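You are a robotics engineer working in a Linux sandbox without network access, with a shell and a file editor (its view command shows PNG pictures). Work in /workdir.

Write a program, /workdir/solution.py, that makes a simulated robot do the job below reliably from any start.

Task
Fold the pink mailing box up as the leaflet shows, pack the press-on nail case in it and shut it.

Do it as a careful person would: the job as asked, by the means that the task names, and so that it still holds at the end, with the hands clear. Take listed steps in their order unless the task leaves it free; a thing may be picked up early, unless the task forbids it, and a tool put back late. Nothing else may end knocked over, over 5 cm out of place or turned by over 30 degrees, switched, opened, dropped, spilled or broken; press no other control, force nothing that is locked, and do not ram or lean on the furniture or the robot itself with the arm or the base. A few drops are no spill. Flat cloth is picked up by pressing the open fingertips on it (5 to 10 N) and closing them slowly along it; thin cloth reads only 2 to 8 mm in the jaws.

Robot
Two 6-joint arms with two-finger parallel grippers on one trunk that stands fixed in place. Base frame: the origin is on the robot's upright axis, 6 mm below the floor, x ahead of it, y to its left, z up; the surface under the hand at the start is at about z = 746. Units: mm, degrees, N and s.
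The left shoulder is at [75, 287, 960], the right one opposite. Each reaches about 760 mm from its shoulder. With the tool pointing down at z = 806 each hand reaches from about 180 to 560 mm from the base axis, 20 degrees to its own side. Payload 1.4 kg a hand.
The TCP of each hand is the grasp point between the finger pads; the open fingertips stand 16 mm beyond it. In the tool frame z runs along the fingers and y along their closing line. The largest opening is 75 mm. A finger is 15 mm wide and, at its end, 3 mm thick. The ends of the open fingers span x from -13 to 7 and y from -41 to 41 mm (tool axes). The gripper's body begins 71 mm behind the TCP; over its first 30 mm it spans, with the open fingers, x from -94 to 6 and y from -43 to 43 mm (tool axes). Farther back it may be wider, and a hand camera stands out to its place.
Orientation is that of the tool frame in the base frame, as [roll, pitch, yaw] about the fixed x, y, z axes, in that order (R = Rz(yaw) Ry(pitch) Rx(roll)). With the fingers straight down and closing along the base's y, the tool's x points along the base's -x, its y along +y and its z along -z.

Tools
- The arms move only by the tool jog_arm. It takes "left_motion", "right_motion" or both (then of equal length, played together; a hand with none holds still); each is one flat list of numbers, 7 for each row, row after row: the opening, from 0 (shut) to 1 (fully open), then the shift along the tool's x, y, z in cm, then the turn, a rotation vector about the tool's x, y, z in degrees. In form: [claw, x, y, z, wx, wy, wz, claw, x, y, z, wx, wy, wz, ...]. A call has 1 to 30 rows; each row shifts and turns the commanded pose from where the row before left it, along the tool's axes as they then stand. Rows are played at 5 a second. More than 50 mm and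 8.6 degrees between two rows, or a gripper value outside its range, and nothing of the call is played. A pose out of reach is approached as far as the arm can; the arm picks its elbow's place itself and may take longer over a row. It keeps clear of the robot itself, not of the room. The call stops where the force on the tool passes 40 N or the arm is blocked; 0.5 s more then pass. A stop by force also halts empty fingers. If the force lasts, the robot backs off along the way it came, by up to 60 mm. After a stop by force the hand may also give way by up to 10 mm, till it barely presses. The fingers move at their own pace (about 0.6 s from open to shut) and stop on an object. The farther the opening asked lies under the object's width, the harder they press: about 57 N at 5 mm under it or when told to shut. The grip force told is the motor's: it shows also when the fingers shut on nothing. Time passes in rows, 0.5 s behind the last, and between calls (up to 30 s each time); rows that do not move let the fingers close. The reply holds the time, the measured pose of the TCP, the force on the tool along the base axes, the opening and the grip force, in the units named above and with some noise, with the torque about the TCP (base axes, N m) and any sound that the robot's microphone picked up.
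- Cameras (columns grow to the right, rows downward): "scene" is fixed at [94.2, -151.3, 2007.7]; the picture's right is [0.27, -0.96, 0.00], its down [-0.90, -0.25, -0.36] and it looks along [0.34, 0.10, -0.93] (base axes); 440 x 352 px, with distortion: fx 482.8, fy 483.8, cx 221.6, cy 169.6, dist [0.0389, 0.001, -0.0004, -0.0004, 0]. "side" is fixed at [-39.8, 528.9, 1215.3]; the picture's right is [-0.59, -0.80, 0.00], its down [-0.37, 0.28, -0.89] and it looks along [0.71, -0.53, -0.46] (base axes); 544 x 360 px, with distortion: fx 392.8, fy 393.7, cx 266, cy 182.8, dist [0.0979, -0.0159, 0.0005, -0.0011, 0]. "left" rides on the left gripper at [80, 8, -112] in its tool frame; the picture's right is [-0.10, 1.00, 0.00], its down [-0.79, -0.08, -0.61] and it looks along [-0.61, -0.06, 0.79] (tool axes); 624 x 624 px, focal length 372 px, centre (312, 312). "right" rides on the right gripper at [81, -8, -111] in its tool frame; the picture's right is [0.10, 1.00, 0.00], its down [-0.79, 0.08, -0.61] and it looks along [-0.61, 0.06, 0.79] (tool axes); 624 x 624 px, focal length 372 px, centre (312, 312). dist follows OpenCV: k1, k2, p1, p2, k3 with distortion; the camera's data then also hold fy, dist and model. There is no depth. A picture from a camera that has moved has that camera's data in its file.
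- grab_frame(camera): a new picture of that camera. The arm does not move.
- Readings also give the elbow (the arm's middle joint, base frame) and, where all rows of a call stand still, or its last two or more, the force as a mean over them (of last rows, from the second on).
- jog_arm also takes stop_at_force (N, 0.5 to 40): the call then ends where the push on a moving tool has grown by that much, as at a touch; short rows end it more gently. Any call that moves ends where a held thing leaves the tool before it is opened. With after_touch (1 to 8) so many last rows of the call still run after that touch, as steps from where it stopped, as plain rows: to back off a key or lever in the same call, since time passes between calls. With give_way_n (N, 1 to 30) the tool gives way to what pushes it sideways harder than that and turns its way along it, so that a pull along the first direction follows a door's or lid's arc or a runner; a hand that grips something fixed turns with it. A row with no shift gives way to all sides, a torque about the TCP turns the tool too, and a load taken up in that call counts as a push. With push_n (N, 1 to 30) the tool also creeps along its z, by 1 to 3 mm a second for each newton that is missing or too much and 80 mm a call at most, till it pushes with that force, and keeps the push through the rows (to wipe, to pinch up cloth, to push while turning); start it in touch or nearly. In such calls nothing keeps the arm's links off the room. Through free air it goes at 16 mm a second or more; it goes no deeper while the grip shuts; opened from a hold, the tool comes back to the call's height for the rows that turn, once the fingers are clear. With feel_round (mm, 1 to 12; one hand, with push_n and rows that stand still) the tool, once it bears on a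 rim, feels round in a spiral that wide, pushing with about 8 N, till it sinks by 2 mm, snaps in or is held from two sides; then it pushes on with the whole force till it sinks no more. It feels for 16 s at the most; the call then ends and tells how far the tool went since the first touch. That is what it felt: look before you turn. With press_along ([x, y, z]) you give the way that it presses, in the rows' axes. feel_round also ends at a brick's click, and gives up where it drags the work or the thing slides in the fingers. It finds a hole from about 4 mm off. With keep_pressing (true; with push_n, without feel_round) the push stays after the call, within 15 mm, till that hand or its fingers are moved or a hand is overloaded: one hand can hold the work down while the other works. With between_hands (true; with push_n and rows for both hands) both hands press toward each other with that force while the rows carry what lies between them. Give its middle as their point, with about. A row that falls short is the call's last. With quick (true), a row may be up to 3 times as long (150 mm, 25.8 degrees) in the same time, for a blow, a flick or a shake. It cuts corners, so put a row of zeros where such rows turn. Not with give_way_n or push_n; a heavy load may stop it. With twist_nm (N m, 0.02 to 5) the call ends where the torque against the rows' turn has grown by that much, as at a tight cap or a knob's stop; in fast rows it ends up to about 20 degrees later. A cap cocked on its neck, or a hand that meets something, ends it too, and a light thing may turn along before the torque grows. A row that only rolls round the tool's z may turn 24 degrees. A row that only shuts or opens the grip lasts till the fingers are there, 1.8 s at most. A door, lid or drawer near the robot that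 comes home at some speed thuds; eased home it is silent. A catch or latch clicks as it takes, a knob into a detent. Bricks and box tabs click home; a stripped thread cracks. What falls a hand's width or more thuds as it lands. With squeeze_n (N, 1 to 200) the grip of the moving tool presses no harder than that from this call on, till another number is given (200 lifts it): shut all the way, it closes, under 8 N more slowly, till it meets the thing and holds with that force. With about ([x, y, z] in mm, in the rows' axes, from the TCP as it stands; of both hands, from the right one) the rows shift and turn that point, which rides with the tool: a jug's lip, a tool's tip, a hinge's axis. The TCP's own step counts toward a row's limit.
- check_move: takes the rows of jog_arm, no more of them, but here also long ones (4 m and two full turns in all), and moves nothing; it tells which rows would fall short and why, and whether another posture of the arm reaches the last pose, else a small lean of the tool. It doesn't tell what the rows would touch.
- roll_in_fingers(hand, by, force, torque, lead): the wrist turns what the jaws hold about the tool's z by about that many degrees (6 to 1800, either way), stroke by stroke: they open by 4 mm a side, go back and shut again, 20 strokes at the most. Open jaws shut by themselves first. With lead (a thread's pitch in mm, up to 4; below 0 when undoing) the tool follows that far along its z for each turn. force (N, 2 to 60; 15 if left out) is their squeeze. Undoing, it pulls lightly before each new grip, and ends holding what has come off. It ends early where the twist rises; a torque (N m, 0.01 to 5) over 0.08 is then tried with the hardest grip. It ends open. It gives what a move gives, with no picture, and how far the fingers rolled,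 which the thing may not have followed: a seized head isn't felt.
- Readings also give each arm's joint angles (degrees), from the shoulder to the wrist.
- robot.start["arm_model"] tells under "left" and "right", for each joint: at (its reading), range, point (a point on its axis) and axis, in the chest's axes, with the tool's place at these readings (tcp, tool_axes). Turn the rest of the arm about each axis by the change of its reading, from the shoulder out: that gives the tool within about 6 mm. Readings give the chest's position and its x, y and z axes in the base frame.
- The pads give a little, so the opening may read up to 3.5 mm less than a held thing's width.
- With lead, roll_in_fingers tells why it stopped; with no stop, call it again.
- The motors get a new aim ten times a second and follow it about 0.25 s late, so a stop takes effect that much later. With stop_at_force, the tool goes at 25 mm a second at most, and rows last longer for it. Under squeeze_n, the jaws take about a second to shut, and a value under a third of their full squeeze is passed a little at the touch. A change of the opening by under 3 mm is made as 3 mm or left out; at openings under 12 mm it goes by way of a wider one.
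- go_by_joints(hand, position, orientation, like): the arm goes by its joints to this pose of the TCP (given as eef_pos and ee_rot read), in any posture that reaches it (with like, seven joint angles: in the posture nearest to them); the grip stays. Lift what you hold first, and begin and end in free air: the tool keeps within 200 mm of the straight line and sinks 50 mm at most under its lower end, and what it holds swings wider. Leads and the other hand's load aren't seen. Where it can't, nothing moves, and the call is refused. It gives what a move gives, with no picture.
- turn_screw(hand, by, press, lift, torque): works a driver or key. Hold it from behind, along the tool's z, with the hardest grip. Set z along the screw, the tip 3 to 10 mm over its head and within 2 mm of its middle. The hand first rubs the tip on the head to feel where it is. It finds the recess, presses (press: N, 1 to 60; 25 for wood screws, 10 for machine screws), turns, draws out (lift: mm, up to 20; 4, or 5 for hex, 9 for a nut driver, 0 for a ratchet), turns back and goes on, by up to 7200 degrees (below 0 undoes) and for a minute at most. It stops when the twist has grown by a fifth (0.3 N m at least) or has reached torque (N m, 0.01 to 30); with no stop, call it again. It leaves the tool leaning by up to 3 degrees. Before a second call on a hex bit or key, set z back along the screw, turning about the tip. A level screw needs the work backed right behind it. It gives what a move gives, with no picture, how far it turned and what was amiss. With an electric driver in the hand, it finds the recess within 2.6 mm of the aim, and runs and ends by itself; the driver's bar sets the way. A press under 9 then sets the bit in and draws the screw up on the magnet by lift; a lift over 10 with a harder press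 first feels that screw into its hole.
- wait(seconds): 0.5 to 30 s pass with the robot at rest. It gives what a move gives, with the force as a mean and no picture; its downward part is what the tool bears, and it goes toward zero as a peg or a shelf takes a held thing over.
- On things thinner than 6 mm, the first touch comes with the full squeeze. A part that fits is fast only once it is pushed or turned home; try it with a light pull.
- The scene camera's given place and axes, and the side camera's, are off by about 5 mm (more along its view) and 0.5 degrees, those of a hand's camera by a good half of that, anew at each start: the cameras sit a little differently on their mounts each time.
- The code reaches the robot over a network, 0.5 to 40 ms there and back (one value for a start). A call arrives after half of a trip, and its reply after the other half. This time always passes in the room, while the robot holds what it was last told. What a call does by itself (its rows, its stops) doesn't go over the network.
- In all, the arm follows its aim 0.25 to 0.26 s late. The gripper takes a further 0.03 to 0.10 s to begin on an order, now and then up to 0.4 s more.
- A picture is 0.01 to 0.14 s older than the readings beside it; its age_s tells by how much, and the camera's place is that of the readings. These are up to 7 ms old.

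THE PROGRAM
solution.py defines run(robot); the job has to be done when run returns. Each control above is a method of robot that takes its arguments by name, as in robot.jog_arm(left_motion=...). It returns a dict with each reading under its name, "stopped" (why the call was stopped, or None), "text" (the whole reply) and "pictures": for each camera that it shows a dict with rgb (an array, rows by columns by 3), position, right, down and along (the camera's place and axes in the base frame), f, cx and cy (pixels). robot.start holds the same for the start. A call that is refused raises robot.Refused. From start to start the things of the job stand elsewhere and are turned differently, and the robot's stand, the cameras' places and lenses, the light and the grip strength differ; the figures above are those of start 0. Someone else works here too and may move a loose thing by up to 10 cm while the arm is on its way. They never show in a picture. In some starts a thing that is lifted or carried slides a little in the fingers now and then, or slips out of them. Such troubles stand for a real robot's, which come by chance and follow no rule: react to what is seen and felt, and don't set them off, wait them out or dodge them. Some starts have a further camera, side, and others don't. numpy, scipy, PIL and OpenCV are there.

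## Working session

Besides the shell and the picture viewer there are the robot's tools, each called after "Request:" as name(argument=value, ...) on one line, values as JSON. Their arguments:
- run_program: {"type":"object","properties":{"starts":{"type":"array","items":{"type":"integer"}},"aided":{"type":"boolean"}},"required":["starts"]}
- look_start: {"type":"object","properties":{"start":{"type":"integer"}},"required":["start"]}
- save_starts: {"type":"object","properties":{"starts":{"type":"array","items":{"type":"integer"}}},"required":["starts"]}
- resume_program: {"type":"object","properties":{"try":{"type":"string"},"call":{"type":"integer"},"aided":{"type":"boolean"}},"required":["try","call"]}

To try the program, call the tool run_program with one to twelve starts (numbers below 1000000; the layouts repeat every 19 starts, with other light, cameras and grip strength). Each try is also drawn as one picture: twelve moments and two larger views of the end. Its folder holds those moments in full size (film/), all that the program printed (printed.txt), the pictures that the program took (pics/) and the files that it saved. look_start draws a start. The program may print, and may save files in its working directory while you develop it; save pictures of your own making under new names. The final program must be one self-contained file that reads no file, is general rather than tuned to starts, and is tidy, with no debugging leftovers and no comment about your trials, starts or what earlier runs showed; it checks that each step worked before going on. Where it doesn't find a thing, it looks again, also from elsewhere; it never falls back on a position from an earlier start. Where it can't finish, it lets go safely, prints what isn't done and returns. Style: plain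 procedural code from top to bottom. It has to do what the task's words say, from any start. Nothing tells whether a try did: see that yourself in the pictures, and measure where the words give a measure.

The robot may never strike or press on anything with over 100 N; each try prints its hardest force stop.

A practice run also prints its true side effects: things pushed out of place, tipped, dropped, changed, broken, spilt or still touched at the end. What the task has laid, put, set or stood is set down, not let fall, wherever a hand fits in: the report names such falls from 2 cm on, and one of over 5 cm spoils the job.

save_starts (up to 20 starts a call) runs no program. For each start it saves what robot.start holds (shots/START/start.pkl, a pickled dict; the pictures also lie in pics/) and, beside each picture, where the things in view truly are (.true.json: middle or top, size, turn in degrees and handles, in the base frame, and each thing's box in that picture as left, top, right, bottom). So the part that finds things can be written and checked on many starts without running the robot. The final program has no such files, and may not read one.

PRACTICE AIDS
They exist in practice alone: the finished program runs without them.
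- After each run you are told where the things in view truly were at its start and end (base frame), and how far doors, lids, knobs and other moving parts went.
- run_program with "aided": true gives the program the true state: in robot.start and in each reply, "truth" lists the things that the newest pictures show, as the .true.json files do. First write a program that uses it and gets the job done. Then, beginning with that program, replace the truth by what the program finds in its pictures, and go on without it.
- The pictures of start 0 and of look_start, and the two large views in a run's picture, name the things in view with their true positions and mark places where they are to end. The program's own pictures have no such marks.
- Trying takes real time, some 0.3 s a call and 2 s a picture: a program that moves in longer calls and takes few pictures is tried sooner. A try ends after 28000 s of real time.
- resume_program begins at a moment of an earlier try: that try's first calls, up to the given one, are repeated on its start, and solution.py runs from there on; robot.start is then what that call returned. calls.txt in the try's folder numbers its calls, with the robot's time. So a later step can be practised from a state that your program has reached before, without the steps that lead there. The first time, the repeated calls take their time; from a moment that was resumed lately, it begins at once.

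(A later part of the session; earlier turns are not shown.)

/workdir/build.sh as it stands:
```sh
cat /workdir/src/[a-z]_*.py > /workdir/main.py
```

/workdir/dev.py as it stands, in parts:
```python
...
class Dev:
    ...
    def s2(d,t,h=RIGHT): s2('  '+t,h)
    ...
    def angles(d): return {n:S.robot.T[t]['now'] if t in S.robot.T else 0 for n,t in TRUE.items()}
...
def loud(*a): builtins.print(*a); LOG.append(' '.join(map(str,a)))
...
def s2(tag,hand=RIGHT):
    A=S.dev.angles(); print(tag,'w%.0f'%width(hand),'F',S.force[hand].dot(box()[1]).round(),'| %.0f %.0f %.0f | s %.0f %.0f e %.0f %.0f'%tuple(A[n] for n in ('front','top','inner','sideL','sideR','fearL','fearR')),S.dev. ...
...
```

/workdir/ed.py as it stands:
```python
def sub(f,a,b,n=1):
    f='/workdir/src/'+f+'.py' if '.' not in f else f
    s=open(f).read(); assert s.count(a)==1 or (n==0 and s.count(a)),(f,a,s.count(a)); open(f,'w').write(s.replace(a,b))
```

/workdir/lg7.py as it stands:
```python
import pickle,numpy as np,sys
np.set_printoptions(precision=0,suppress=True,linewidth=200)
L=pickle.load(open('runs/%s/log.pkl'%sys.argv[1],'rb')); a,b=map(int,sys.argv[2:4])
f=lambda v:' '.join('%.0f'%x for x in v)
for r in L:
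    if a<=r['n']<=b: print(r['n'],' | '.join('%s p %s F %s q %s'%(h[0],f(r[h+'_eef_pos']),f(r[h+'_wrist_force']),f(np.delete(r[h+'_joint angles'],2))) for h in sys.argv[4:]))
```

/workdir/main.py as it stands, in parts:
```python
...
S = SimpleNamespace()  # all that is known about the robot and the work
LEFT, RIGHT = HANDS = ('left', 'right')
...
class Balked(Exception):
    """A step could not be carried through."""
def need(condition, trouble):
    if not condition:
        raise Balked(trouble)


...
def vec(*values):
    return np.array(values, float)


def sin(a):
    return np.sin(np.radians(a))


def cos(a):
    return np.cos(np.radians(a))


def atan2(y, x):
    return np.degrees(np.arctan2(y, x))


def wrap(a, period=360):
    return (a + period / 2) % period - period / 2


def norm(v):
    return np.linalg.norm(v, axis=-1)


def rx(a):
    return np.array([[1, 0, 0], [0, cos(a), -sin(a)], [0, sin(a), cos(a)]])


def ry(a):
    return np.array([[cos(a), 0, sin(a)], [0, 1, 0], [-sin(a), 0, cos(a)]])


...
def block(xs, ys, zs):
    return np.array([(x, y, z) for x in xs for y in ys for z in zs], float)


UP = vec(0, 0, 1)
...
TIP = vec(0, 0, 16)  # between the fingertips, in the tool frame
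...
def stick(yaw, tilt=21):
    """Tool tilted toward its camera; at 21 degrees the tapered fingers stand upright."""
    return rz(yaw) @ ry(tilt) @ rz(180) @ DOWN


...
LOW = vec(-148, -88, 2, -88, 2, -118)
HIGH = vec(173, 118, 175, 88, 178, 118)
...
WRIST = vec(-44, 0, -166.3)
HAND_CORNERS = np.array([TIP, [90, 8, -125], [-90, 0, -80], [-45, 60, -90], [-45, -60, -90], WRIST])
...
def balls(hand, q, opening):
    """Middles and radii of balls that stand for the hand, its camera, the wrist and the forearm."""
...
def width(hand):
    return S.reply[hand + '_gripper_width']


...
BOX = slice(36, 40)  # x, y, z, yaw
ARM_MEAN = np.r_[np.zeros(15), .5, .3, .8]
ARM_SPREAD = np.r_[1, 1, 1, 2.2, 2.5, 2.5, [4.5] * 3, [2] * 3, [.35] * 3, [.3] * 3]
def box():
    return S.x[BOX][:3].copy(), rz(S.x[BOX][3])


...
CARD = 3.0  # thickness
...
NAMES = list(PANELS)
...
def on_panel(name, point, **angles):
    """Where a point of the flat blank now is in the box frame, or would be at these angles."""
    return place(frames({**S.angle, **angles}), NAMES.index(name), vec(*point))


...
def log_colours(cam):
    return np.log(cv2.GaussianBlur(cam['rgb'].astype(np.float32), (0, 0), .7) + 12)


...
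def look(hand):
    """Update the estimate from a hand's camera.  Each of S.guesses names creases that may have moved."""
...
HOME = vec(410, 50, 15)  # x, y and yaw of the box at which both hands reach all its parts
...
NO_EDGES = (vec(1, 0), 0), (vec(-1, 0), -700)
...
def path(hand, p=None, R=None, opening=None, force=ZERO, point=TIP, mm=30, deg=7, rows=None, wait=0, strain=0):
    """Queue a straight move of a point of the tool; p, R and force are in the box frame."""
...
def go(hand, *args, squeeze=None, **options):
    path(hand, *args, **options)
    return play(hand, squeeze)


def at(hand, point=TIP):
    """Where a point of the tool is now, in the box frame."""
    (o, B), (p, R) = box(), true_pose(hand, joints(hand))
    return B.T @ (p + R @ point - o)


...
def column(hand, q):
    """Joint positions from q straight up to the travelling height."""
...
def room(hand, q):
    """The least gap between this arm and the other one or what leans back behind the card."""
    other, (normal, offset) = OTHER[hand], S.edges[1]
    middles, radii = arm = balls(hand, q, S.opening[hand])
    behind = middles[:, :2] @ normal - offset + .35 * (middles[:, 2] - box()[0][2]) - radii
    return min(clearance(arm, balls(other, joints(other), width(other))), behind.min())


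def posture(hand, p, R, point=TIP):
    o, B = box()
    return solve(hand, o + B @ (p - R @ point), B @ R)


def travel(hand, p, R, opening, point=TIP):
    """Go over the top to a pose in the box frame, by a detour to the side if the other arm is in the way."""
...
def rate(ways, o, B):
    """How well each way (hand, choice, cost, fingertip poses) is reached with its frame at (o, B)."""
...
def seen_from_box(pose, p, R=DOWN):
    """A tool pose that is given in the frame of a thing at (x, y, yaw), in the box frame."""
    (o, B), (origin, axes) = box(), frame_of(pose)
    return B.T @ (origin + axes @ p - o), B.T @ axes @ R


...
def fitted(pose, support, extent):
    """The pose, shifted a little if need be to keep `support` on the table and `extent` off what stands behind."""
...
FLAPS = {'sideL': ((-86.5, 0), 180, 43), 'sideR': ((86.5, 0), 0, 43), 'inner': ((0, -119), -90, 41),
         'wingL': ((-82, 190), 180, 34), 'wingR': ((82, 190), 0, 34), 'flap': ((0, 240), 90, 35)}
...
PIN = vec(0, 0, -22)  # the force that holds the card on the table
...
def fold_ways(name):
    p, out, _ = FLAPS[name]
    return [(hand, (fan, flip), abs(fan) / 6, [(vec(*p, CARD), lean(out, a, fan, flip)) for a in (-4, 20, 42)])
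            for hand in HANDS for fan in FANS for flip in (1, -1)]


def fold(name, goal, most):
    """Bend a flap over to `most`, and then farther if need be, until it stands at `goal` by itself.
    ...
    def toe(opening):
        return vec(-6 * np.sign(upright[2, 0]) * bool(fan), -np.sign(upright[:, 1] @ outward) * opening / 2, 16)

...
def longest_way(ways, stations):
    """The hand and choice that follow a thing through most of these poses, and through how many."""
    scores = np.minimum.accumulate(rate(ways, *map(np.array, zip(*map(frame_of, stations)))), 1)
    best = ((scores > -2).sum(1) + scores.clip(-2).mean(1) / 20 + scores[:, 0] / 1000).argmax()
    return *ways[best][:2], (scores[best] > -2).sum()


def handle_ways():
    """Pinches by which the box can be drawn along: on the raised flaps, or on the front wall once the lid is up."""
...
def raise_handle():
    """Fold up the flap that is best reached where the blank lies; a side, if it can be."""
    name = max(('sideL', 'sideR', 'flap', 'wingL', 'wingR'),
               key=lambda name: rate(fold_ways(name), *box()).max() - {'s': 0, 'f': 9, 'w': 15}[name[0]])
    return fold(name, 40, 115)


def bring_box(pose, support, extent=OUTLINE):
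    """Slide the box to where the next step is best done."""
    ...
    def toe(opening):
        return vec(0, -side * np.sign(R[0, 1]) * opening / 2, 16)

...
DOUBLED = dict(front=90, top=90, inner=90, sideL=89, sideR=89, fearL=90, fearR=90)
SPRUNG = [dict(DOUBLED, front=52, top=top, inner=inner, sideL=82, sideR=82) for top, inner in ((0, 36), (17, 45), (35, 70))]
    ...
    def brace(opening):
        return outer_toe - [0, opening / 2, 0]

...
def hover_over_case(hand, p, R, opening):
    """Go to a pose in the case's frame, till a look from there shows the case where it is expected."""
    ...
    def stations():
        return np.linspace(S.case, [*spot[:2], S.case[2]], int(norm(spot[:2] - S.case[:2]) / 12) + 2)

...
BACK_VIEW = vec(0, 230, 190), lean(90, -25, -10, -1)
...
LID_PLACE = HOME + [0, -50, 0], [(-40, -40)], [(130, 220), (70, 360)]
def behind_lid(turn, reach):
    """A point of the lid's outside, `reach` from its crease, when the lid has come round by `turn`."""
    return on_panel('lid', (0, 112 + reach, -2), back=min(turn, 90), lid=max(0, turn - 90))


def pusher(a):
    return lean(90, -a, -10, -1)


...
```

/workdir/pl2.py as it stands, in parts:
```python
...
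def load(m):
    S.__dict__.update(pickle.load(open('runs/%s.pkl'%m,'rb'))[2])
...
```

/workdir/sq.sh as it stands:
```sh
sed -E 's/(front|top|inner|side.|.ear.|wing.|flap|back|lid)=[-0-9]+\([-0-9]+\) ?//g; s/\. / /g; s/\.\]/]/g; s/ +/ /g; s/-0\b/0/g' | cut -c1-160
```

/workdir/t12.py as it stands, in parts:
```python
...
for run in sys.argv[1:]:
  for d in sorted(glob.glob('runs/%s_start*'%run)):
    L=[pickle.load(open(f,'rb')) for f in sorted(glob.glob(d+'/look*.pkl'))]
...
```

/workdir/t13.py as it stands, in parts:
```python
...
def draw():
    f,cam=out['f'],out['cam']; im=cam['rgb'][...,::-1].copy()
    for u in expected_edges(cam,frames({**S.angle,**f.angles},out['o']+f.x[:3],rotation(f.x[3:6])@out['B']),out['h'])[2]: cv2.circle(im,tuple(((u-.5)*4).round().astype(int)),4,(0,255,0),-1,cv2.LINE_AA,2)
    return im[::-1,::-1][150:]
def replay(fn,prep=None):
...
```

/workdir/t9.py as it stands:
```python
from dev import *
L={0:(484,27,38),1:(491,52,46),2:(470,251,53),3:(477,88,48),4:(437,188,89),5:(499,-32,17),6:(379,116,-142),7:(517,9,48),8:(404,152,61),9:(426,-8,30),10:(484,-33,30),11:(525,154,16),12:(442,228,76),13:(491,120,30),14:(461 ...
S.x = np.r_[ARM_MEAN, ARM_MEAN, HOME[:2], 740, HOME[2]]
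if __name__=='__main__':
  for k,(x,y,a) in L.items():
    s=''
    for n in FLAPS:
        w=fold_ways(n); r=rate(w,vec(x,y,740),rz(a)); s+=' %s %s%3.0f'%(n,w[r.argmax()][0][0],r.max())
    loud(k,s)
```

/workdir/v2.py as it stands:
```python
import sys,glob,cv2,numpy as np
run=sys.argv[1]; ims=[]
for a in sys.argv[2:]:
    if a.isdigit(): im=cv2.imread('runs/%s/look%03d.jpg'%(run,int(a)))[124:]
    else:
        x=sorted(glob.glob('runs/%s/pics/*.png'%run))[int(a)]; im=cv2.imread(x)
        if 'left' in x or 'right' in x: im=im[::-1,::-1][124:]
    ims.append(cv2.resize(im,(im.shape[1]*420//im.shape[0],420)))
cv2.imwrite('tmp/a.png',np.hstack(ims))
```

View /workdir/tmp/a.png

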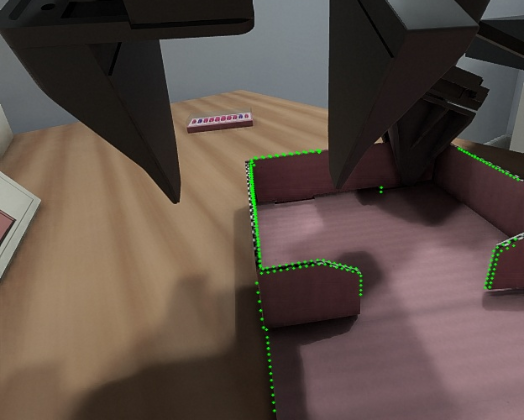

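```bash
cd /workdir && grep -A16 "done the right side" runs/093_start14/dev.txt | cut -c1-170; echo; grep -A24 "done the right hand's survey" runs/093_start35/dev.txt | head -26 | cut -c1-170; for d in runs/09[23]_start*; do grep -H "^  stop.*40 N" $d/dev.txt | cut -c6-75; done; for d in runs/09[23]_start*; do grep "^  [bf]ear" $d/dev.txt | sed 's/ est [0-9-]* true//; s/max //; s/side //' | tr '\n' ' '| sh sq.sh; echo; done | grep -v '^$'
```

```text
  done the right side #156 [422.  48. 748.  16.] est [-14.   9.  -2.   1.] sideL=81(82) fearL=-3(0) bearL=-3(0) sideR=80(81)
  bearL est 46 true 92  max 172 side 91 w 8
  bearR est 93 true 92  max 172 side 90 w 7
Trouble with the back ears: it does not look done
  trouble #173 [420.  46. 748.  16.] est [-14.   6.  -3.  -1.] sideL=75(76) fearL=-3(0) bearL=92(47) sideR=76(76) bearR=92(93)
  bearL est 47 true 97  max 172 side 91 w 9
Trouble with the back ears: it does not look done
  trouble #188 [417.  44. 748.  15.] est [-12.   7.  -3.   1.] sideL=75(76) fearL=-3(0) bearL=97(47) sideR=76(75) bearR=92(94)
  bearL est 44 true 100  max 172 side 90 w 9
Trouble with the back ears: it does not look done
  trouble #203 [415.  42. 748.  14.] est [-13.   7.  -3.   1.] sideL=76(76) fearL=-3(0) bearL=100(44) sideR=76(75) bearR=92(93)
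  MARK s9 212
  done the back ears #212 [412.  40. 748.  14.] est [-13.   6.  -3.   1.] sideL=76(77) fearL=-3(0) bearL=100(100) sideR=76(74) bearR=92(92)
  fearL est 94 true 92  max 172 side 92 w 8
  fearR est 94 true 93  max 172 side 88 w 11
  MARK s10 228
  done the front ears #228 [410.  44. 748.  15.] est [-12.   2.  -3.   0.] sideL=75(77) fearL=92(95) bearL=100(100) sideR=76(76) fearR=93(94) bearR=92(92)

  done the right hand's survey #32 [347.  76. 742.  41.] est [-1.  1. -2. -1.] 
  shift case [ 378.1 -187.3  118. ] [ 458.1 -277.3  740.3] right 12 [ 0.  0. -1.]
  case r 1.06 [  1.9 -17.   -1. ] [-1.  -1.3 -1. ]
  case r 1.04 [ 0.9 -1.8 -1. ] [-0.1 -3.1 -2. ]
  shift case [ 441.3 -259.   299. ] [ 471.3 -279.   740.3] right 5 [ 0.  0. -1.]
  case r 1.08 [ 12. -14.  -1.] [-2.8 -4.   0. ]
  case r 1.05 [-0.9 -2.7 -1. ] [-3.6 -6.7 -1. ]
  stop 49 stopped in row 6 (right hand): the force on the tool passed its limit at 40 N (the readings are from after the stop); the commanded pose is now the measured one
Trouble with making room: right hand, stopped in row 6 (right hand): the force on the tool passed its limit at 40 N (the readings are from after the stop); the commanded 
  trouble #49 [347.  76. 742.  41.] est [-1.  1. -2. -1.] 
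  shift case [ 441.3 -259.   299. ] [ 471.3 -279.   740.3] right 5 [ 0.  0. -1.]
  case r 1.08 [ 12. -14.  -1.] [-2.8 -4.   0. ]
  case r 1.04 [-9.8 -7.2 -1. ] [-12.5 -11.3  -1. ]
  shift case [ 471.9 -252.9  118. ] [ 491.9 -262.9  740.3] right 3 [ 0.  0. -1.]
  case r 0.74 [-13.4   1.3  -7. ] [-17.5  17.4  -7. ]
  case r 0.85 [ 9.5 -5.1 19. ] [-8.  12.3 12. ]
  case r 0.83 [ -4.5  -5.7 -22. ] [-12.5   6.6 -10. ]
  case r 0.95 [10.3 -7.4 18. ] [-2.2 -0.7  8. ]
Trouble with making room: the case does not keep still
  trouble #71 [347.  76. 742.  41.] est [-0. -0. -2. -1.] 
  shift case [ 471.9 -252.9  118. ] [ 491.9 -262.9  740.3] right 3 [ 0.  0. -1.]
  case r 0.76 [-10.8   0.5  -9. ] [-14.9  16.6  -9. ]
  MARK s3 83
  done making room #83 [347.  76. 742.  41.] est [-2.  1. -2. -1.] 
  sideR l fan0 est 0 true 0 
--
092_start2/dev.txt:  stop 131 stopped in row 4 (left hand): the force 
092_start2/dev.txt:  stop 142 stopped in row 4 (left hand): the force 
092_start4/dev.txt:  stop 127 stopped in row 2 (left hand): the force 
092_start4/dev.txt:  stop 142 stopped in row 2 (left hand): the force 
092_start5/dev.txt:  stop 99 stopped in row 4 (left hand): the force o
093_start34/dev.txt:  stop 70 stopped in row 12 (left hand): the force
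093_start35/dev.txt:  stop 49 stopped in row 6 (right hand): the force
093_start37/dev.txt:  stop 87 stopped in row 12 (left hand): the force
 bearL 92 172 90 w 9 bearR 91 172 90 w 7 fearL 92 172 91 w 12 fearR 95 172 88 w 12 
 bearL 93 172 90 w 8 bearR 92 172 90 w 6 fearL 92 172 91 w 8 fearR 93 172 87 w 12 
 bearL 93 172 88 w 7 bearR 92 172 90 w 6 fearL 91 172 89 w 7 fearR 93 172 88 w 9 
 bearL 92 172 90 w 8 bearR 92 172 90 w 7 fearL 92 172 90 w 7 fearR 93 172 87 w 12 
 bearL 94 172 90 w 9 bearR 92 172 91 w 7 fearL 92 172 89 w 7 fearR 93 172 88 w 10 
 bearL 92 172 90 w 9 bearR 92 172 89 w 7 fearL 92 172 91 w 12 fearR 93 172 89 w 12 
 bearL 93 172 91 w 8 bearR 92 172 89 w 6 fearL 92 172 92 w 8 fearR 93 172 88 w 14 
 bearL 12 12 92 w 0 bearR 91 172 90 w 7 bearL 93 172 91 w 5 fearL 92 172 90 w 7 fearR 93 172 89 w 10 
 bearL 93 172 90 w 8 bearR 91 172 90 w 7 fearL 92 172 92 w 8 fearR 93 172 88 w 12 
 bearL 93 172 90 w 8 bearR 92 172 90 w 7 fearL 91 172 90 w 7 fearR 93 172 88 w 12 
 bearL 93 172 90 w 8 bearR 92 172 90 w 7 fearL 91 172 91 w 12 fearR 93 172 88 w 10 
 bearL 92 172 91 w 8 bearR 92 172 90 w 7 bearL 97 172 91 w 9 bearL 100 172 90 w 9 fearL 92 172 92 w 8 fearR 93 172 88 w 11 
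 bearL 93 172 91 w 9 bearR 92 172 90 w 7 fearL 92 172 89 w 7 fearR 93 172 88 w 12 
 bearL 92 172 90 w 9 bearR 92 172 90 w 6 fearL 91 172 91 w 8 fearR 93 172 88 w 12 
 bearL 92 172 90 w 9 bearR 92 172 89 w 6 fearL 91 172 91 w 8 fearR 93 172 88 w 10 
 bearL 93 172 91 w 7 bearR 91 172 89 w 6 fearL 91 172 88 w 7 fearR 93 172 88 w 12 
```

```bash
cd /workdir && ls runs/093_start14/look1[5-9]*.jpg | sed 's#.*/##' | tr '\n' ' '; cat t14.py; python3 v2.py 093_start14 166 178 185
```

```text
look156.jpg look159.jpg look163.jpg look166.jpg look168.jpg look171.jpg look176.jpg look179.jpg look183.jpg look186.jpg look191.jpg look194.jpg look198.jpg from t13 import *
ims=[]
for a in sys.argv[2:]:
    s,n=map(int,a.split(':'))
    def prep():
        if S.packed: S.cargo=[]
        g=S.guesses[0]
        if g.get('flap')==95: t=g['back']+g['lid']; S.guesses=lid_guesses((t,80),(t,98),(t,116),(t-12,50))
    ok,d=replay('runs/%s_start%d/look%03d.pkl'%(sys.argv[1],s,n),prep); ims.append(cv2.resize(draw(),None,fx=.8,fy=.8,interpolation=cv2.INTER_AREA))
    loud(a,'%.2f'%out['f'].share,out['f'].x[:6],' '.join('%s=%.0f(%.0f)'%(k,d['true'][k],S.angle[k]) for k in ('back','lid','flap')),d['S']['guesses'][:2])
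cv2.imwrite('tmp/a.png',np.hstack(ims))[ WARN:0@0.014] global loadsave.cpp:275 findDecoder imread_('runs/093_start14/look178.jpg'): can't open/read file: check file path/integrity
Traceback (most recent call last):
  File "/workdir/v2.py", line 4, in <module>
    if a.isdigit(): im=cv2.imread('runs/%s/look%03d.jpg'%(run,int(a)))[124:]
                       ~~~~~~~~~~~~~~~~~~~~~~~~~~~~~~~~~~~~~~~~~~~~~~~^^^^^^
TypeError: 'NoneType' object is not subscriptable
```

```bash
cd /workdir && python3 v2.py 093_start14 166 176 186; cat t13.py
```

```text
import glob,pickle,sys,time
from dev import *
S.dev=Dev(); out={}
def looked(hand,cam,hidden,f):
    out['f']=f; out['cam']=cam; out['h']=hidden
S.dev.looked=looked
def draw():
    f,cam=out['f'],out['cam']; im=cam['rgb'][...,::-1].copy()
    for u in expected_edges(cam,frames({**S.angle,**f.angles},out['o']+f.x[:3],rotation(f.x[3:6])@out['B']),out['h'])[2]: cv2.circle(im,tuple(((u-.5)*4).round().astype(int)),4,(0,255,0),-1,cv2.LINE_AA,2)
    return im[::-1,::-1][150:]
def replay(fn,prep=None):
    a=pickle.load(open(fn,'rb')); d,n=fn[:-12],int(fn[-7:-4])
    S.doubts,S.looks=[{}],dict.fromkeys(HANDS,0)
    S.__dict__.update(a['S']); S.reply=a['reply']
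    pics=sorted(glob.glob(d+'/pics/*_%s.png'%a['hand'])); small=cv2.imread(fn[:-3]+'jpg',cv2.IMREAD_REDUCED_GRAYSCALE_4)[::-1,::-1].astype(int)
    if d+a['hand'] not in out: out[d+a['hand']]=[cv2.imread(p,cv2.IMREAD_REDUCED_GRAYSCALE_4) for p in pics]
    import json
    p=min(range(len(pics)),key=lambda i:np.abs(out[d+a['hand']][i]-small).mean())
    cam=dict(a['cam'],rgb=cv2.imread(pics[p])[...,::-1]); main.picture=lambda h:cam
    out['o'],out['B']=box()
    if prep: prep()
    return look(a['hand']),a
if __name__=='__main__':
  rows=[]
  for d in sorted(glob.glob('runs/092_start*')):
    for fn in sorted(glob.glob(d+'/look*.pkl')):
        a=pickle.load(open(fn,'rb')); T=a['true']
        if T['back']+T['lid']>135 and len(a['S']['guesses'])>1:
            def prep():
                if 'keep' not in sys.argv: S.cargo=[]
                g=S.guesses[0]
                if 'more' in sys.argv and g['flap']==95:
                    t=g['back']+g['lid']; S.guesses=lid_guesses((t,80),(t,98),(t,116),(t-12,50))
            ok,_=replay(fn,prep); f=out['f']
            rows.append((int(d.split('start')[1]),int(fn[-7:-4]),f.share,f.count,lid_turn()-T['back']-T['lid'],S.angle['back']-T['back'],S.angle['flap']-T['flap'],T['flap']))
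  R=np.array(rows); pickle.dump(R,open('tmp/R.pkl','wb')); print(len(R)); np.set_printoptions(precision=2)
  loud(np.percentile(R[:,2:7],[0,5,25,50,75,95,100],axis=0).T); loud(R[(R[:,2]<.62)|(abs(R[:,4])>3)].round(1))
```

View /workdir/tmp/a.png

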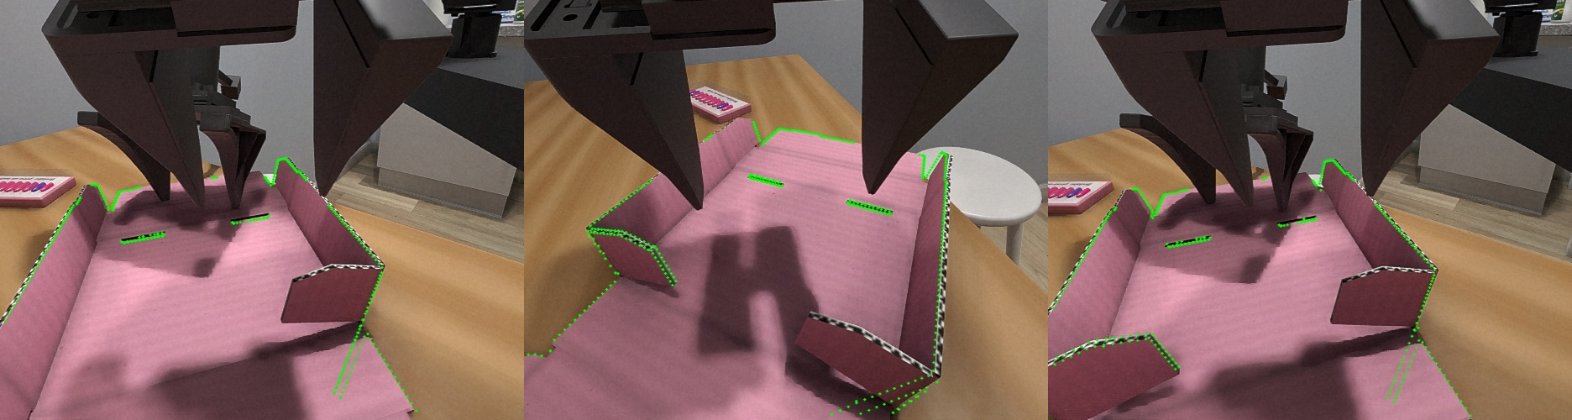

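```bash
cd /workdir && cat > t18.py <<'E'
from t13 import *
_f=main.fit_outline
def fo(cam,hidden,angles,free,prior,x,unsure):
    f=_f(cam,hidden,angles,free,prior,x,unsure)
    if f: loud(' '.join('%s %.0f>%.0f'%(n,angles[n],f.angles[n]) for n in free),'score %.0f count %d share %.2f'%(f.score,f.count,f.share),f.x[:6])
    return f
main.fit_outline=fo
for a in sys.argv[2:]:
    s,n=map(int,a.split(':')); replay('runs/%s_start%d/look%03d.pkl'%(sys.argv[1],s,n))
c=log_colours(out['cam']); im=np.clip((c@PINK)*400+60,0,255).astype(np.uint8)[::-1,::-1][150:]
cv2.imwrite('tmp/a.png',np.hstack([draw(),cv2.cvtColor(np.ascontiguousarray(im),cv2.COLOR_GRAY2BGR)]))
E
python3 t18.py 093 14:166
```

```text
sideR 79>80 sideL 82>78 bearL 0>-0 score 117 count 168 share 0.78 [-2.5  1.5 -0.5  0.1  0.1 -0.2]
sideR 79>81 sideL 82>78 bearL 25>29 score 115 count 174 share 0.76 [-2.4  1.3 -0.5  0.1  0.1 -0.2]
sideR 79>81 sideL 82>77 bearL 50>46 score 152 count 211 share 0.79 [-1.6  1.5 -0.8 -0.   0.1 -0.4]
sideR 79>82 sideL 82>77 bearL 70>74 score 78 count 174 share 0.65 [-0.6 -1.8 -0.7  0.   0.2 -0.5]
sideR 79>81 sideL 82>77 bearL 90>93 score 150 count 205 share 0.80 [-0.6 -1.9 -0.7  0.1  0.2 -0.5]
sideR 79>80 sideL 82>78 bearL 0>0 score 114 count 163 share 0.78 [-2.5  1.4 -0.5  0.1  0.1 -0.2]
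sideR 79>81 sideL 82>78 bearL 25>26 score 116 count 173 share 0.77 [-2.4  1.4 -0.5  0.1  0.1 -0.2]
sideR 79>81 sideL 82>77 bearL 50>46 score 152 count 209 share 0.79 [-1.6  1.4 -0.8 -0.   0.1 -0.5]
sideR 79>82 sideL 82>77 bearL 70>92 score 152 count 212 share 0.79 [-0.5 -2.  -0.7  0.1  0.2 -0.4]
sideR 79>81 sideL 82>77 bearL 90>93 score 150 count 204 share 0.80 [-0.6 -1.8 -0.8  0.1  0.2 -0.4]
```

View /workdir/tmp/a.png

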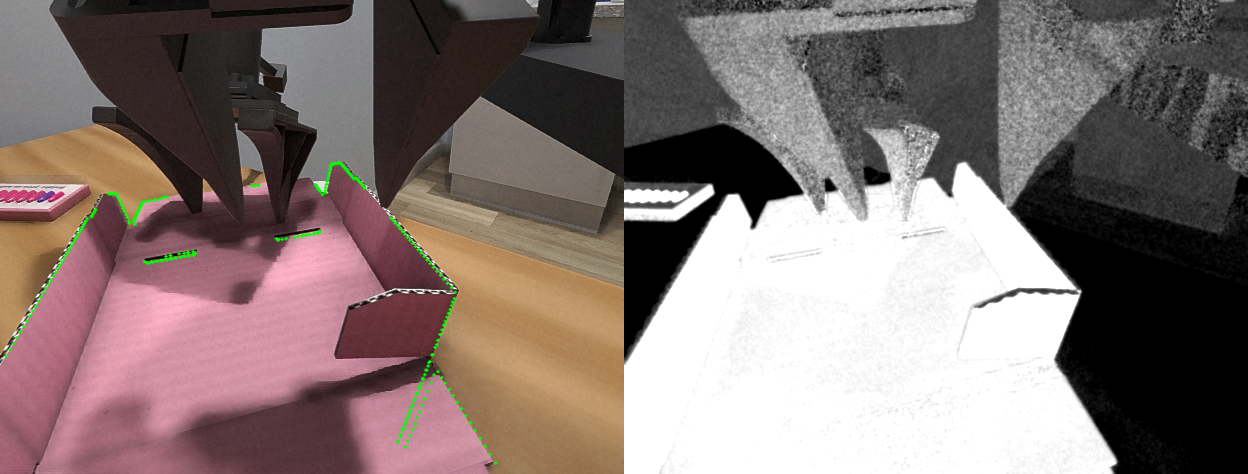

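```bash
cd /workdir && nproc && cat > t19.py <<'E'
import os; os.environ['OMP_NUM_THREADS']=os.environ['OPENBLAS_NUM_THREADS']='1'
from t13 import *
cv2.setNumThreads(1)
from multiprocessing import Pool
_f=main.fit_outline; fits=[]
def fo(*a):
    f=_f(*a); fits.append(f); return f
main.fit_outline=fo
def job(d):
    rows=[]
    for fn in sorted(glob.glob(d+'/look*.pkl')):
        a=pickle.load(open(fn,'rb')); G=a['S']['guesses']
        if len(G)<2: continue
        fits.clear(); replay(fn); T=a['true']; names=[n for n in G[0] if n!='flap' or len(G[0])==1]
        rows.append((fn,names,[(max(abs(f.angles[n]-T[n]) for n in names),f.scores,f.share) for f in fits[-len(G):] if f]))
    return rows
if __name__=='__main__':
    R=sum(Pool(int(os.cpu_count())).map(job,sorted(glob.glob('runs/%s_start*'%sys.argv[1]))),[]); pickle.dump(R,open('tmp/R.pkl','wb'))
E
python3 - <<'E'
from ed import sub
sub('b_see',"""    return SimpleNamespace(x=x, cov=cov,""","""    cells = lambda m, c: len(np.unique(uv[m] // c, axis=0))  #dev
    pr = x[:6] @ weight[:6, :6] @ x[:6]  #dev
    return SimpleNamespace(scores=[good.sum() - (~good).sum() - pr] + [cells(good, c) - cells(~good, c) - pr for c in (3, 5, 8)], x=x, cov=cov,""")
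E
sh build.sh; time timeout 570 python3 t19.py 093
```

```text
2
real	3m31.237s
user	6m45.725s
sys	0m3.990s
```

```bash
cd /workdir && cat > t20.py <<'E'
import pickle,numpy as np,collections
R=pickle.load(open('tmp/R.pkl','rb')); G=collections.defaultdict(list)
for fn,names,F in R:
    e=np.array([f[0] for f in F]); s=np.array([f[1] for f in F])
    if (e<8).any() and (e>12).any(): G[names[0][:4]].append((fn,s[e<8].max(0)-s[e>12].max(0)))
    elif not (e<8).any(): print('none right',fn[9:],names[:3],e.round(),[round(f[2],2) for f in F])
for k,v in G.items():
    M=np.array([m for _,m in v]); print(k,len(M),' | '.join(' '.join('%.0f'%x for x in np.r_[np.sort(M[:,j])[:4],np.median(M[:,j])]) for j in range(M.shape[1])),[v[i][0][14:-4] for i in np.argsort(M[:,-2])[:2]])
E
python3 t20.py
```

```text
none right start13/look292.pkl ['wingR'] [ 8. 14. 45.] [np.float64(0.95), np.float64(0.79), np.float64(0.76)]
none right start34/look274.pkl ['front', 'top', 'inner'] [ 9. 92. 71. 56.] [np.float64(0.92), np.float64(0.54), np.float64(0.48), np.float64(0.59)]
none right start9/look255.pkl ['front', 'top', 'inner'] [83. 20. 20. 35.] [np.float64(0.75), np.float64(0.92), np.float64(0.9), np.float64(0.57)]
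none right start9/look259.pkl ['front', 'top', 'inner'] [86. 12. 13. 34.] [np.float64(0.92), np.float64(0.88), np.float64(0.87), np.float64(0.84)]
side 28 26 29 36 37 59 | 29 33 35 35 55 | 18 23 27 27 44 | 16 21 22 22 36 ['13/look096', '13/look045']
bear 21 -17 -8 -1 -0 38 | -2 7 11 15 46 | 18 26 30 33 47 | 14 17 25 26 35 ['14/look191', '14/look186']
fear 16 31 36 55 55 63 | 31 33 51 55 60 | 32 35 44 46 61 | 23 24 37 39 52 ['17/look165', '34/look209']
fron 9 -3 90 93 99 100 | -1 88 89 95 100 | 7 81 83 86 93 | 6 65 67 68 69 ['9/look286', '10/look229']
wing 37 4 6 10 11 71 | 5 6 9 11 71 | 4 8 8 9 73 | 1 7 7 8 52 ['9/look379', '10/look293']
flap 11 -1 10 10 11 16 | -1 9 10 11 16 | -1 5 7 10 17 | -1 3 4 5 5 ['9/look419', '10/look333']
back 34 82 90 90 102 295 | 59 65 76 85 261 | 53 56 61 69 196 | 33 34 38 42 127 ['17/look454', '12/look493']
inne 3 49 50 65 50 | 50 51 62 51 | 46 46 52 46 | 31 33 36 33 ['9/look175', '34/look231']
```

```bash
cd /workdir && ls runs/093_start35/pics | grep png | sed -n 12,34p | tr '\n' ' '; python3 lg7.py 093_start35 60 71 right
```

```text
028_right.png 031_right.png 035_right.png 038_right.png 042_right.png 046_scene.png 049_right.png 051_right.png 055_scene.png 057_right.png 059_right.png 067_scene.png 069_left.png 072_scene.png 074_right.png 076_right.png 080_scene.png 082_right.png 084_right.png 087_right.png 089_right.png 092_scene.png 094_left.png 61 r p 474 -274 831 F 1 1 -1 q 8 40 85 53 87 -65
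62 r p 304 -300 1019 F 2 0 2 q 0 -0 95 80 90 -0
64 r p 472 -246 827 F -1 -0 2 q 1 38 89 50 87 77
66 r p 459 -245 827 F 2 -0 -1 q 0 35 96 48 87 83
68 r p 469 -251 828 F -3 0 -0 q 0 40 87 52 87 64
70 r p 464 -257 828 F 2 0 -0 q -1 35 94 48 87 85
```

```bash
cd /workdir && python3 -c "
import cv2,numpy as np
f=lambda n:cv2.imread('runs/093_start35/pics/%s.png'%n)
ims=[cv2.resize(f('080_scene'),(500,400))]+[cv2.resize(f(n)[::-1,::-1][124:],(500,400)) for n in ('082_right','084_right')]
cv2.imwrite('tmp/a.png',np.hstack(ims))"
```

```text
(no output)
```

View /workdir/tmp/a.png

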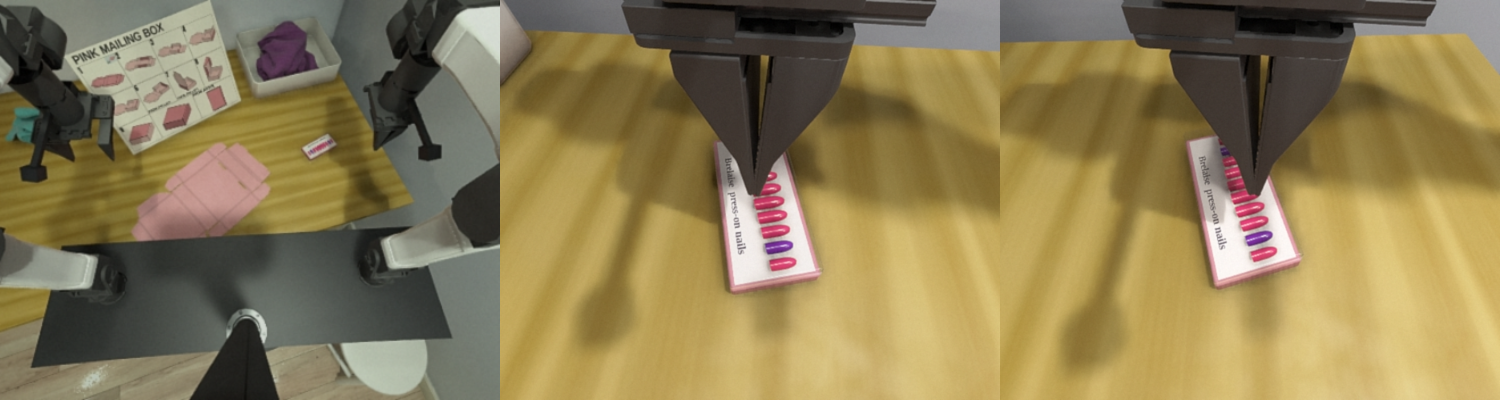

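```bash
cd /workdir && cp -r src tmp/src_093 && python3 - <<'E'
from ed import sub
sub('b_see',"""    cells = lambda m, c: len(np.unique(uv[m] // c, axis=0))  #dev
    pr = x[:6] @ weight[:6, :6] @ x[:6]  #dev
    return SimpleNamespace(scores=[good.sum() - (~good).sum() - pr] + [cells(good, c) - cells(~good, c) - pr for c in (3, 5, 8)], x=x, cov=cov,""",
"""    hits, misses = (len(np.unique(uv[some] // 5, axis=0)) for some in (good, ~good))
    return SimpleNamespace(x=x, cov=cov,""")
sub('b_see',"score=good.sum() - (~good).sum() - x","score=hits - misses - x")
sub('a_base',"""HAND_CORNERS = np.array([TIP, [90, 8, -125], [-90, 0, -80], [-45, 60, -90], [-45, -60, -90], WRIST])
TRUNK_X = 180  # no part of a hand may come nearer to the trunk
""","""HAND_CORNERS = np.array([TIP, [92, 0, -128], [-90, 0, -80], [-45, 60, -90], [-45, -60, -90], WRIST])
CORNER_RADII = vec(6, 24, 6, 6, 6, 34)
PLATE_X, PLATE_Z = 162, 862  # front and top of the plate that bears the arms
""")
sub('a_base',"""    trunk = p[..., 0] + (R[..., 0, :] @ HAND_CORNERS.T).min(-1) - TRUNK_X
    return q, np.minimum(np.minimum(q - LOW, HIGH - q).min(-1), np.minimum((upper + fore - span) / 2, trunk / 3))
""","""    gap = off_plate(p[..., None, :] + HAND_CORNERS @ np.swapaxes(R, -1, -2), CORNER_RADII) - 12
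    return q, np.minimum(np.minimum(q - LOW, HIGH - q).min(-1), np.minimum((upper + fore - span) / 2, gap / 3))


def off_plate(middles, radii):
    return (middles[..., 0] - PLATE_X + .6 * (middles[..., 2] - PLATE_Z).clip(0) - radii).min(-1)
""")
sub('c_find',"TRUNK_X + 50","PLATE_X + 68")
sub('d_move','''    """The least gap between this arm and the other one or what leans back behind the card."""''','''    """The least gap between this arm and the other one, their plate or what leans back behind the card."""''')
sub('d_move',"width(other))), behind.min())","width(other))), off_plate(*arm) + 8, behind.min())")
sub('e_shift',"""    poses = [(p, R, q) for p, R in poses for q, margin in [posture(hand, p, R)] if margin > 8 and room(hand, q) > 25]
""","""    poses = [(p, R, q) for p, R in poses for q, margin in [posture(hand, p, R)]
             if margin > 8 and all(room(hand, above) > 25 for above in column(hand, q))]
""")
sub('g_case',"""    hover_over_case(hand, p + 45 * UP, R, 0)
    poses = [seen_from_box(station, p, R) for station in stations()[:count]]
    path(hand, poses[0][0] + 4 * UP, poses[0][1], mm=12)
    for pose in 2 * poses[:1] + poses + 2 * poses[-1:]:
""","""    hover_over_case(hand, p + 45 * UP, R, 75)
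    poses = [seen_from_box(station, p, R) for station in stations()[:count]]
    path(hand, opening=0, wait=3)
    path(hand, poses[0][0] + 4 * UP, poses[0][1], mm=8)
    path(hand, *poses[0], force=-4 * UP, rows=4)
    for pose in poses + 2 * poses[-1:]:
""")
sub('g_case',"(3, 3)).ravel()","(5, 5)).ravel()")
E
sh build.sh; cat > t17.py <<'E'
from dev import *
import glob
for d in sorted(glob.glob('runs/09[23]_start*/s16.pkl')):
    n,T,s=pickle.load(open(d,'rb')); S.__dict__.update(s); o=[]
    now=S.x[BOX][[0,1,3]].copy(); goal=fitted(*LID_PLACE)
    for pose in (now,goal):
        S.x[BOX][[0,1,3]]=pose; g=[]; b=[]; m=[]
        for p,R in ((vec(0,295,70),pusher(48)),(vec(0,262,20),pusher(48)),BACK_VIEW,(vec(0,275,48),pusher(48)),(behind_lid(105,100),pusher(48))):
            q,mm=posture(LEFT,p,R); M,r=balls(LEFT,q,0); g.append(off_plate(M,r)); normal,offset=S.edges[1]; m.append(mm)
            b.append((M[:, :2] @ normal - offset + .35 * (M[:, 2] - box()[0][2]) - r).min())
        o+=[pose.round(),np.round(g[:2]),round(min(b)),round(min(m))]
    loud(d[5:-8],*o,round(atan2(normal[1],normal[0])))
E
python3 t17.py | sh sq.sh
```

```text
092_start15 [410 -1 15] [29 16] 122 2 [410 0 15] [31 18] 119 3 -133
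092_start16 [411 -1 15] [33 21] 71 3 [410 0 15] [32 20] 71 3 -150
092_start18 [412 32 16] [23 20] 173 2 [414 28 15] [29 26] 170 4 -150
092_start2 [418 57 15] [43 29] 116 5 [418 52 15] [45 30] 118 5 -141
092_start3 [410 -4 15] [27 18] -5 4 [410 -4 15] [25 16] -2 3 -122
092_start4 [416 48 15] [32 27] 90 4 [414 48 15] [32 27] 89 4 -135
092_start5 [412 3 15] [35 20] 50 4 [410 0 15] [32 17] 55 3 -137
092_start7 [413 2 15] [39 30] 180 4 [410 0 15] [37 28] 183 3 -155
093_start10 [398 -4 18] [ 4 -9] 61 -7 [410 0 15] [34 19] 28 3 -142
093_start12 [413 13 17] [22 15] 149 1 [414 16 15] [33 26] 134 4 -145
093_start13 [408 6 15] [38 20] 102 1 [410 8 15] [43 24] 96 3 -141
093_start14 [400 3 17] [20 7] 73 -5 [410 0 15] [43 30] 55 3 -135
093_start17 [402 -2 15] [20 14] 45 0 [410 0 15] [30 23] 38 3 -132
093_start34 [410 0 16] [23 11] 130 1 [410 0 15] [30 18] 122 3 -133
093_start35 [409 -4 16] [25 14] 80 1 [410 0 15] [32 20] 70 3 -150
093_start9 [401 -6 18] [-7 -9] 116 -7 [410 0 15] [21 17] 81 2 -147
```

```bash
cd /workdir && python3 - <<'E'
from ed import sub
sub('f_fold','''def handle_ways():
    """Pinches by which the box can be drawn along: on the raised flaps, or on the front wall once the lid is up."""
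    handles = []
    for name, ((x, y), out, _) in FLAPS.items():
        if S.angle[name] > 35 and name != 'inner':
            p, a = on_panel(name, (x + 17 * cos(out), y + 17 * sin(out), CARD / 2)), S.angle[name] - 91
''','''def handle_ways(angles):
    """Pinches by which the box can be drawn along: on the raised flaps, or on the front wall once the lid is up."""
    handles = []
    for name, ((x, y), out, _) in FLAPS.items():
        if angles.get(name, 0) > 35 and name != 'inner':
            p, a = on_panel(name, (x + 17 * cos(out), y + 17 * sin(out), CARD / 2), **angles), angles[name] - 91
''')
sub('f_fold','''    name = max(('sideL', 'sideR', 'flap', 'wingL', 'wingR'),
               key=lambda name: rate(fold_ways(name), *box()).max() - {'s': 0, 'f': 9, 'w': 15}[name[0]])
    return fold(name, 40, 115)
''','''    def merit(name):
        reach = min(rate(fold_ways(name), *box()).max(), rate(handle_ways({name: 42}), *box()).max() + 6)
        return reach - {'s': 0, 'f': 9, 'w': 15}[name[0]]

    return fold(max(('sideL', 'sideR', 'flap', 'wingL', 'wingR'), key=merit), 40, 115)
''')
sub('f_fold','''    for _ in range(6):
        start = S.x[BOX][[0, 1, 3]]
        turn = wrap(goal[2] - start[2])
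        if abs(turn) < 5 and norm((goal - start)[:2]) < 15:
            return
''','''    for tolerance in range(15, 32, 2):
        start = S.x[BOX][[0, 1, 3]]
        turn = wrap(goal[2] - start[2])
        if max(norm(seen_from_box(goal, end)[0] - end) for end in block([0], (-120, 200), [0])) < tolerance:
            return
''')
sub('f_fold',"ways = handle_ways()","ways = handle_ways(S.angle)")
sub('h_lid',"HOME + [0, -50, 0]","HOME + [8, -50, 0]")
E
sh build.sh; cat > t21.py <<'E'
from t9 import *
import glob,collections
rng=np.random.default_rng(0)
for f in ('park','path','go','loosen'): setattr(main,f,lambda *a,**k:None)
drags=[]; main.hover=lambda h,*a:drags.append(h[0]); main.look=lambda h:True; main.width=lambda h:3
class D:
    def __getattr__(s,k): return lambda *a:None
def fake(name,*a):
    S.angle[name]=41; drags.append('%s(%.0f):'%(name,rate(fold_ways(name),*box()).max())); return True
main.fold=fake; C=collections.Counter()
for k,pose in L.items():
    g=sorted(glob.glob('runs/0[89]*_start%d/s2.pkl'%k)+glob.glob('runs/0[89]*_start%d/s16.pkl'%k))
    edges=pickle.load(open(g[-1],'rb'))[2].get('edges',NO_EDGES) if g else NO_EDGES; o=[]
    for i in range(int(sys.argv[1])):
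        S.dev=D(); S.edges=edges; S.angle=dict.fromkeys(NAMES[1:],0.); a=rng.uniform(0,360); r=rng.uniform(30,100)*(i>0)
        S.x=np.r_[ARM_MEAN,ARM_MEAN,pose[0]+r*cos(a),pose[1]+r*sin(a),rng.uniform(730,760),pose[2]]; S.x[:36]+=rng.normal(size=36)*np.r_[ARM_SPREAD,ARM_SPREAD]*.7; drags.clear(); p0=S.x[BOX].round()
        try: main.raise_handle(); main.bring_box(HOME, [(-86, 0), (-30, -95)]); ok=''
        except Balked as e: ok='!'+str(p0[:2])
        C[drags[0][:4]+ok[:1]]+=1
        if i==0 or ok or '(-' in drags[0]: o.append(''.join(drags)+ok)
    loud(k,*o)
loud(C)
E
python3 t21.py 12
```

```text
0 sideL(10):r
1 sideL(10):r
2 sideL(12):l
3 sideL(11):r
4 sideL(14):l
5 flap(10):l
6 sideL(14):lr
7 sideL(9):r
8 sideR(14):l
9 sideL(11):r
10 sideL(8):r
11 flap(13):l
12 sideL(14):l
13 sideL(10):l
14 sideL(13):l
15 sideL(13):l![448. 145.] flap(9):rl![483. 112.] flap(7):rrl![534. 110.] sideL(13):l![419. 129.] flap(9):rl![513.  76.] flap(8):rl![514. 179.] flap(8):rl![534. 190.]
16 sideR(13):l
17 sideL(12):l
18 sideL(13):l
Counter({'side': 201, 'flap': 19, 'flap!': 5, 'side!': 2, 'wing': 1})
```

```bash
cd /workdir && python3 - <<'E'
from ed import sub
sub('f_fold','''    return fold(max(('sideL', 'sideR', 'flap', 'wingL', 'wingR'), key=merit), 40, 115)
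''','''    flat = [name for name in FLAPS if name != 'inner' and S.angle[name] < 40]
    return bool(flat) and fold(max(flat, key=merit), 40, 115)
''')
sub('f_fold','''        need(ways, 'no flap stands up')
        hand, (p, R), count = longest_way(ways, stations)
        need(count > 1, 'the box is out of reach')
''','''        if not ways or longest_way(ways, stations)[2] < 2:
            need(raise_handle(), 'there is nothing to draw the box by')
            continue
        hand, (p, R), count = longest_way(ways, stations)
''')
sub('z_run',"""            ('the first side', None, raise_handle),
""","""            ('drawing the blank near', tray, lambda: True),
""")
E
sh build.sh; sed -i 's/^for k,pose in L.items():/for k,pose in [(k,L[k]) for k in (map(int,sys.argv[2:]) if sys.argv[2:] else L)]:/; s/if i==0 or ok/if i==0 or sys.argv[2:] or ok/' t21.py;  python3 t21.py 30 15 6
```

```text
15 sideL(11):sideR(6):lr sideL(14):l sideR(4):ll flap(8):rlsideR(8):l flap(8):rlsideR(8):l flap(6):rrlsideR(8):l flap(8):rlsideR(8):l flap(2):rlsideR(8):l flap(9):rlsideR(6):l sideL(13):lflap(12):rl sideL(14):l sideR(9):ll sideL(13):l sideL(8):flap(10):rl sideR(9):ll sideR(8):ll flap(10):rlsideL(8):rl sideL(13):l sideR(9):ll sideL(13):l flap(9):rlsideR(4):l sideR(3):ll sideR(8):ll flap(8):rlsideR(8):l sideL(14):l flap(10):rsideR(8):l sideL(13):ll sideL(10):sideR(1):lr flap(8):rlsideR(8):l sideL(13):lsideR(6):l
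6 sideL(14):lr sideL(13):lr sideL(13):lr sideL(13):lr sideL(13):lr sideL(13):lr sideL(14):lr sideR(13):ll sideL(13):lr sideL(13):lr sideR(13):ll sideL(13):lr sideL(13):lr sideR(12):rl sideR(13):rrl sideL(14):lr sideR(13):rl sideR(13):rrl sideL(14):lr sideL(13):lr sideL(13):lr sideL(13):lr sideR(13):rl sideR(12):rrl sideL(13):lr sideL(11):lr sideL(13):lr sideL(13):lr sideL(14):lr sideR(13):rl
Counter({'side': 49, 'flap': 11})
```

```bash
cd /workdir && python3 - <<'E'
from ed import sub
sub('z_run',"""            ('drawing the blank near', tray, lambda: True),
""","")
sub('d_move','''def steer(hand,''','''def land(hand, p, force, point=TIP):
    """Come down gently on a surface and then press on it."""
    path(hand, p + 2 * UP, point=point, mm=12, wait=2)
    path(hand, p - UP, force=force / 7, point=point, rows=3)
    go(hand, p - UP, force=force, point=point, rows=3)


def steer(hand,''')
sub('f_fold','''        path(hand, crease - inside * outward + 2 * UP, point=toe(opening), mm=12, wait=2)
        go(hand, crease - inside * outward - UP, force=PIN, point=toe(opening), rows=3)
''','''        land(hand, crease - inside * outward, PIN, toe(opening))
''')
sub('f_fold','''    path(hand, p + UP, mm=12, wait=1)
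    go(hand, p - UP, force=PIN, rows=3)
''','''    land(hand, p, PIN)
''')
sub('f_fold','''    path(LEFT, vec(39, 20, 5), point=brace(75), mm=12, wait=1)
    go(LEFT, vec(39, 20, 2), point=brace(75), force=.9 * PIN, rows=3)
''','''    land(LEFT, vec(39, 20, CARD), .9 * PIN, brace(75))
''')
sub('f_fold','''    def bear(force, wait=3):
        go(LEFT, vec(65, -61, at(LEFT)[2]), force=-force * UP, rows=3, wait=wait)
        S.dev.s2('press %s' % at(LEFT).round(), LEFT)  #dev
        need(at(LEFT)[2] > 22, 'the fingers have missed the front wall')

    look(LEFT)
    aside = vec(97, -52, 75)
    S.guesses = [DOUBLED, *SPRUNG]
    travel(LEFT, aside, rx(-12) @ ry(4) @ stick(-120, 0), 18)
    path(LEFT, vec(65, -61, 65), mm=15)
    go(LEFT, vec(65, -61, 50), mm=8)
    bear(8)
    for force''','''    ridge, aside = vec(65, -63, 0), vec(97, -52, 75)

    def come_down():
        path(LEFT, ridge + 65 * UP, mm=15)
        path(LEFT, ridge + 50 * UP, mm=8, wait=2)
        go(LEFT, ridge + 48 * UP, force=-8 * UP, rows=5, wait=1)
        S.dev.s2('press %s' % at(LEFT).round(), LEFT)  #dev

    def bear(force, wait=3):
        for _ in range(3):
            if abs(at(LEFT)[1] - ridge[1]) < 17:
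                go(LEFT, ridge + at(LEFT) * UP, force=-force * UP, rows=3, wait=wait)
                S.dev.s2('press %s' % at(LEFT).round(), LEFT)  #dev
                if at(LEFT)[2] > 22:
                    return
            ridge[1] -= 4 * np.sign(at(LEFT)[1] - ridge[1])
            path(LEFT, at(LEFT), rows=3)
            path(LEFT, at(LEFT) * [1, 1, 0] + 65 * UP, mm=15)
            come_down()
        raise Balked('the fingers slide off the front wall')

    look(LEFT)
    S.guesses = [DOUBLED, *SPRUNG]
    travel(LEFT, aside, rx(-12) @ ry(4) @ stick(-120, 0), 18)
    come_down()
    for force''')
E
sh build.sh
python3 - <<'E'
import pickle,glob,re
for d in sorted(glob.glob('/workdir/runs/09[23]_start*')):
    L={r['n']:r for r in pickle.load(open(d+'/log.pkl','rb'))}
    print([L[int(n)]['right_gripper_width'] for n in re.findall(r'MARK pinched (\d+)',open(d+'/dev.txt').read())],end=' ')
E
for d in runs/09[23]_start*; do grep -B1 "MARK s12" $d/dev.txt | head -1 | cut -c9-26; done | tr '\n' ' ' | sh sq.sh
```

```text
[11.1] [8.2] [14.0] [19.4] [14.7] [11.7] [8.8] [8.7] [8.6] [] [8.3] [18.4] [19.2] [8.6] [8.5] [8.4] [] [8.5, 5.5, 8.7] 10 50 15] #28 [ 56 -50 31] w [ 49 -56 28] w [ 58 -53 31] w e #226 [398 54 [ 53 -47 29] w tting go: left han [ 56 -55 32] w [ 59 -53 30] w [ 57 -55 30] w [ 59 -5
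```

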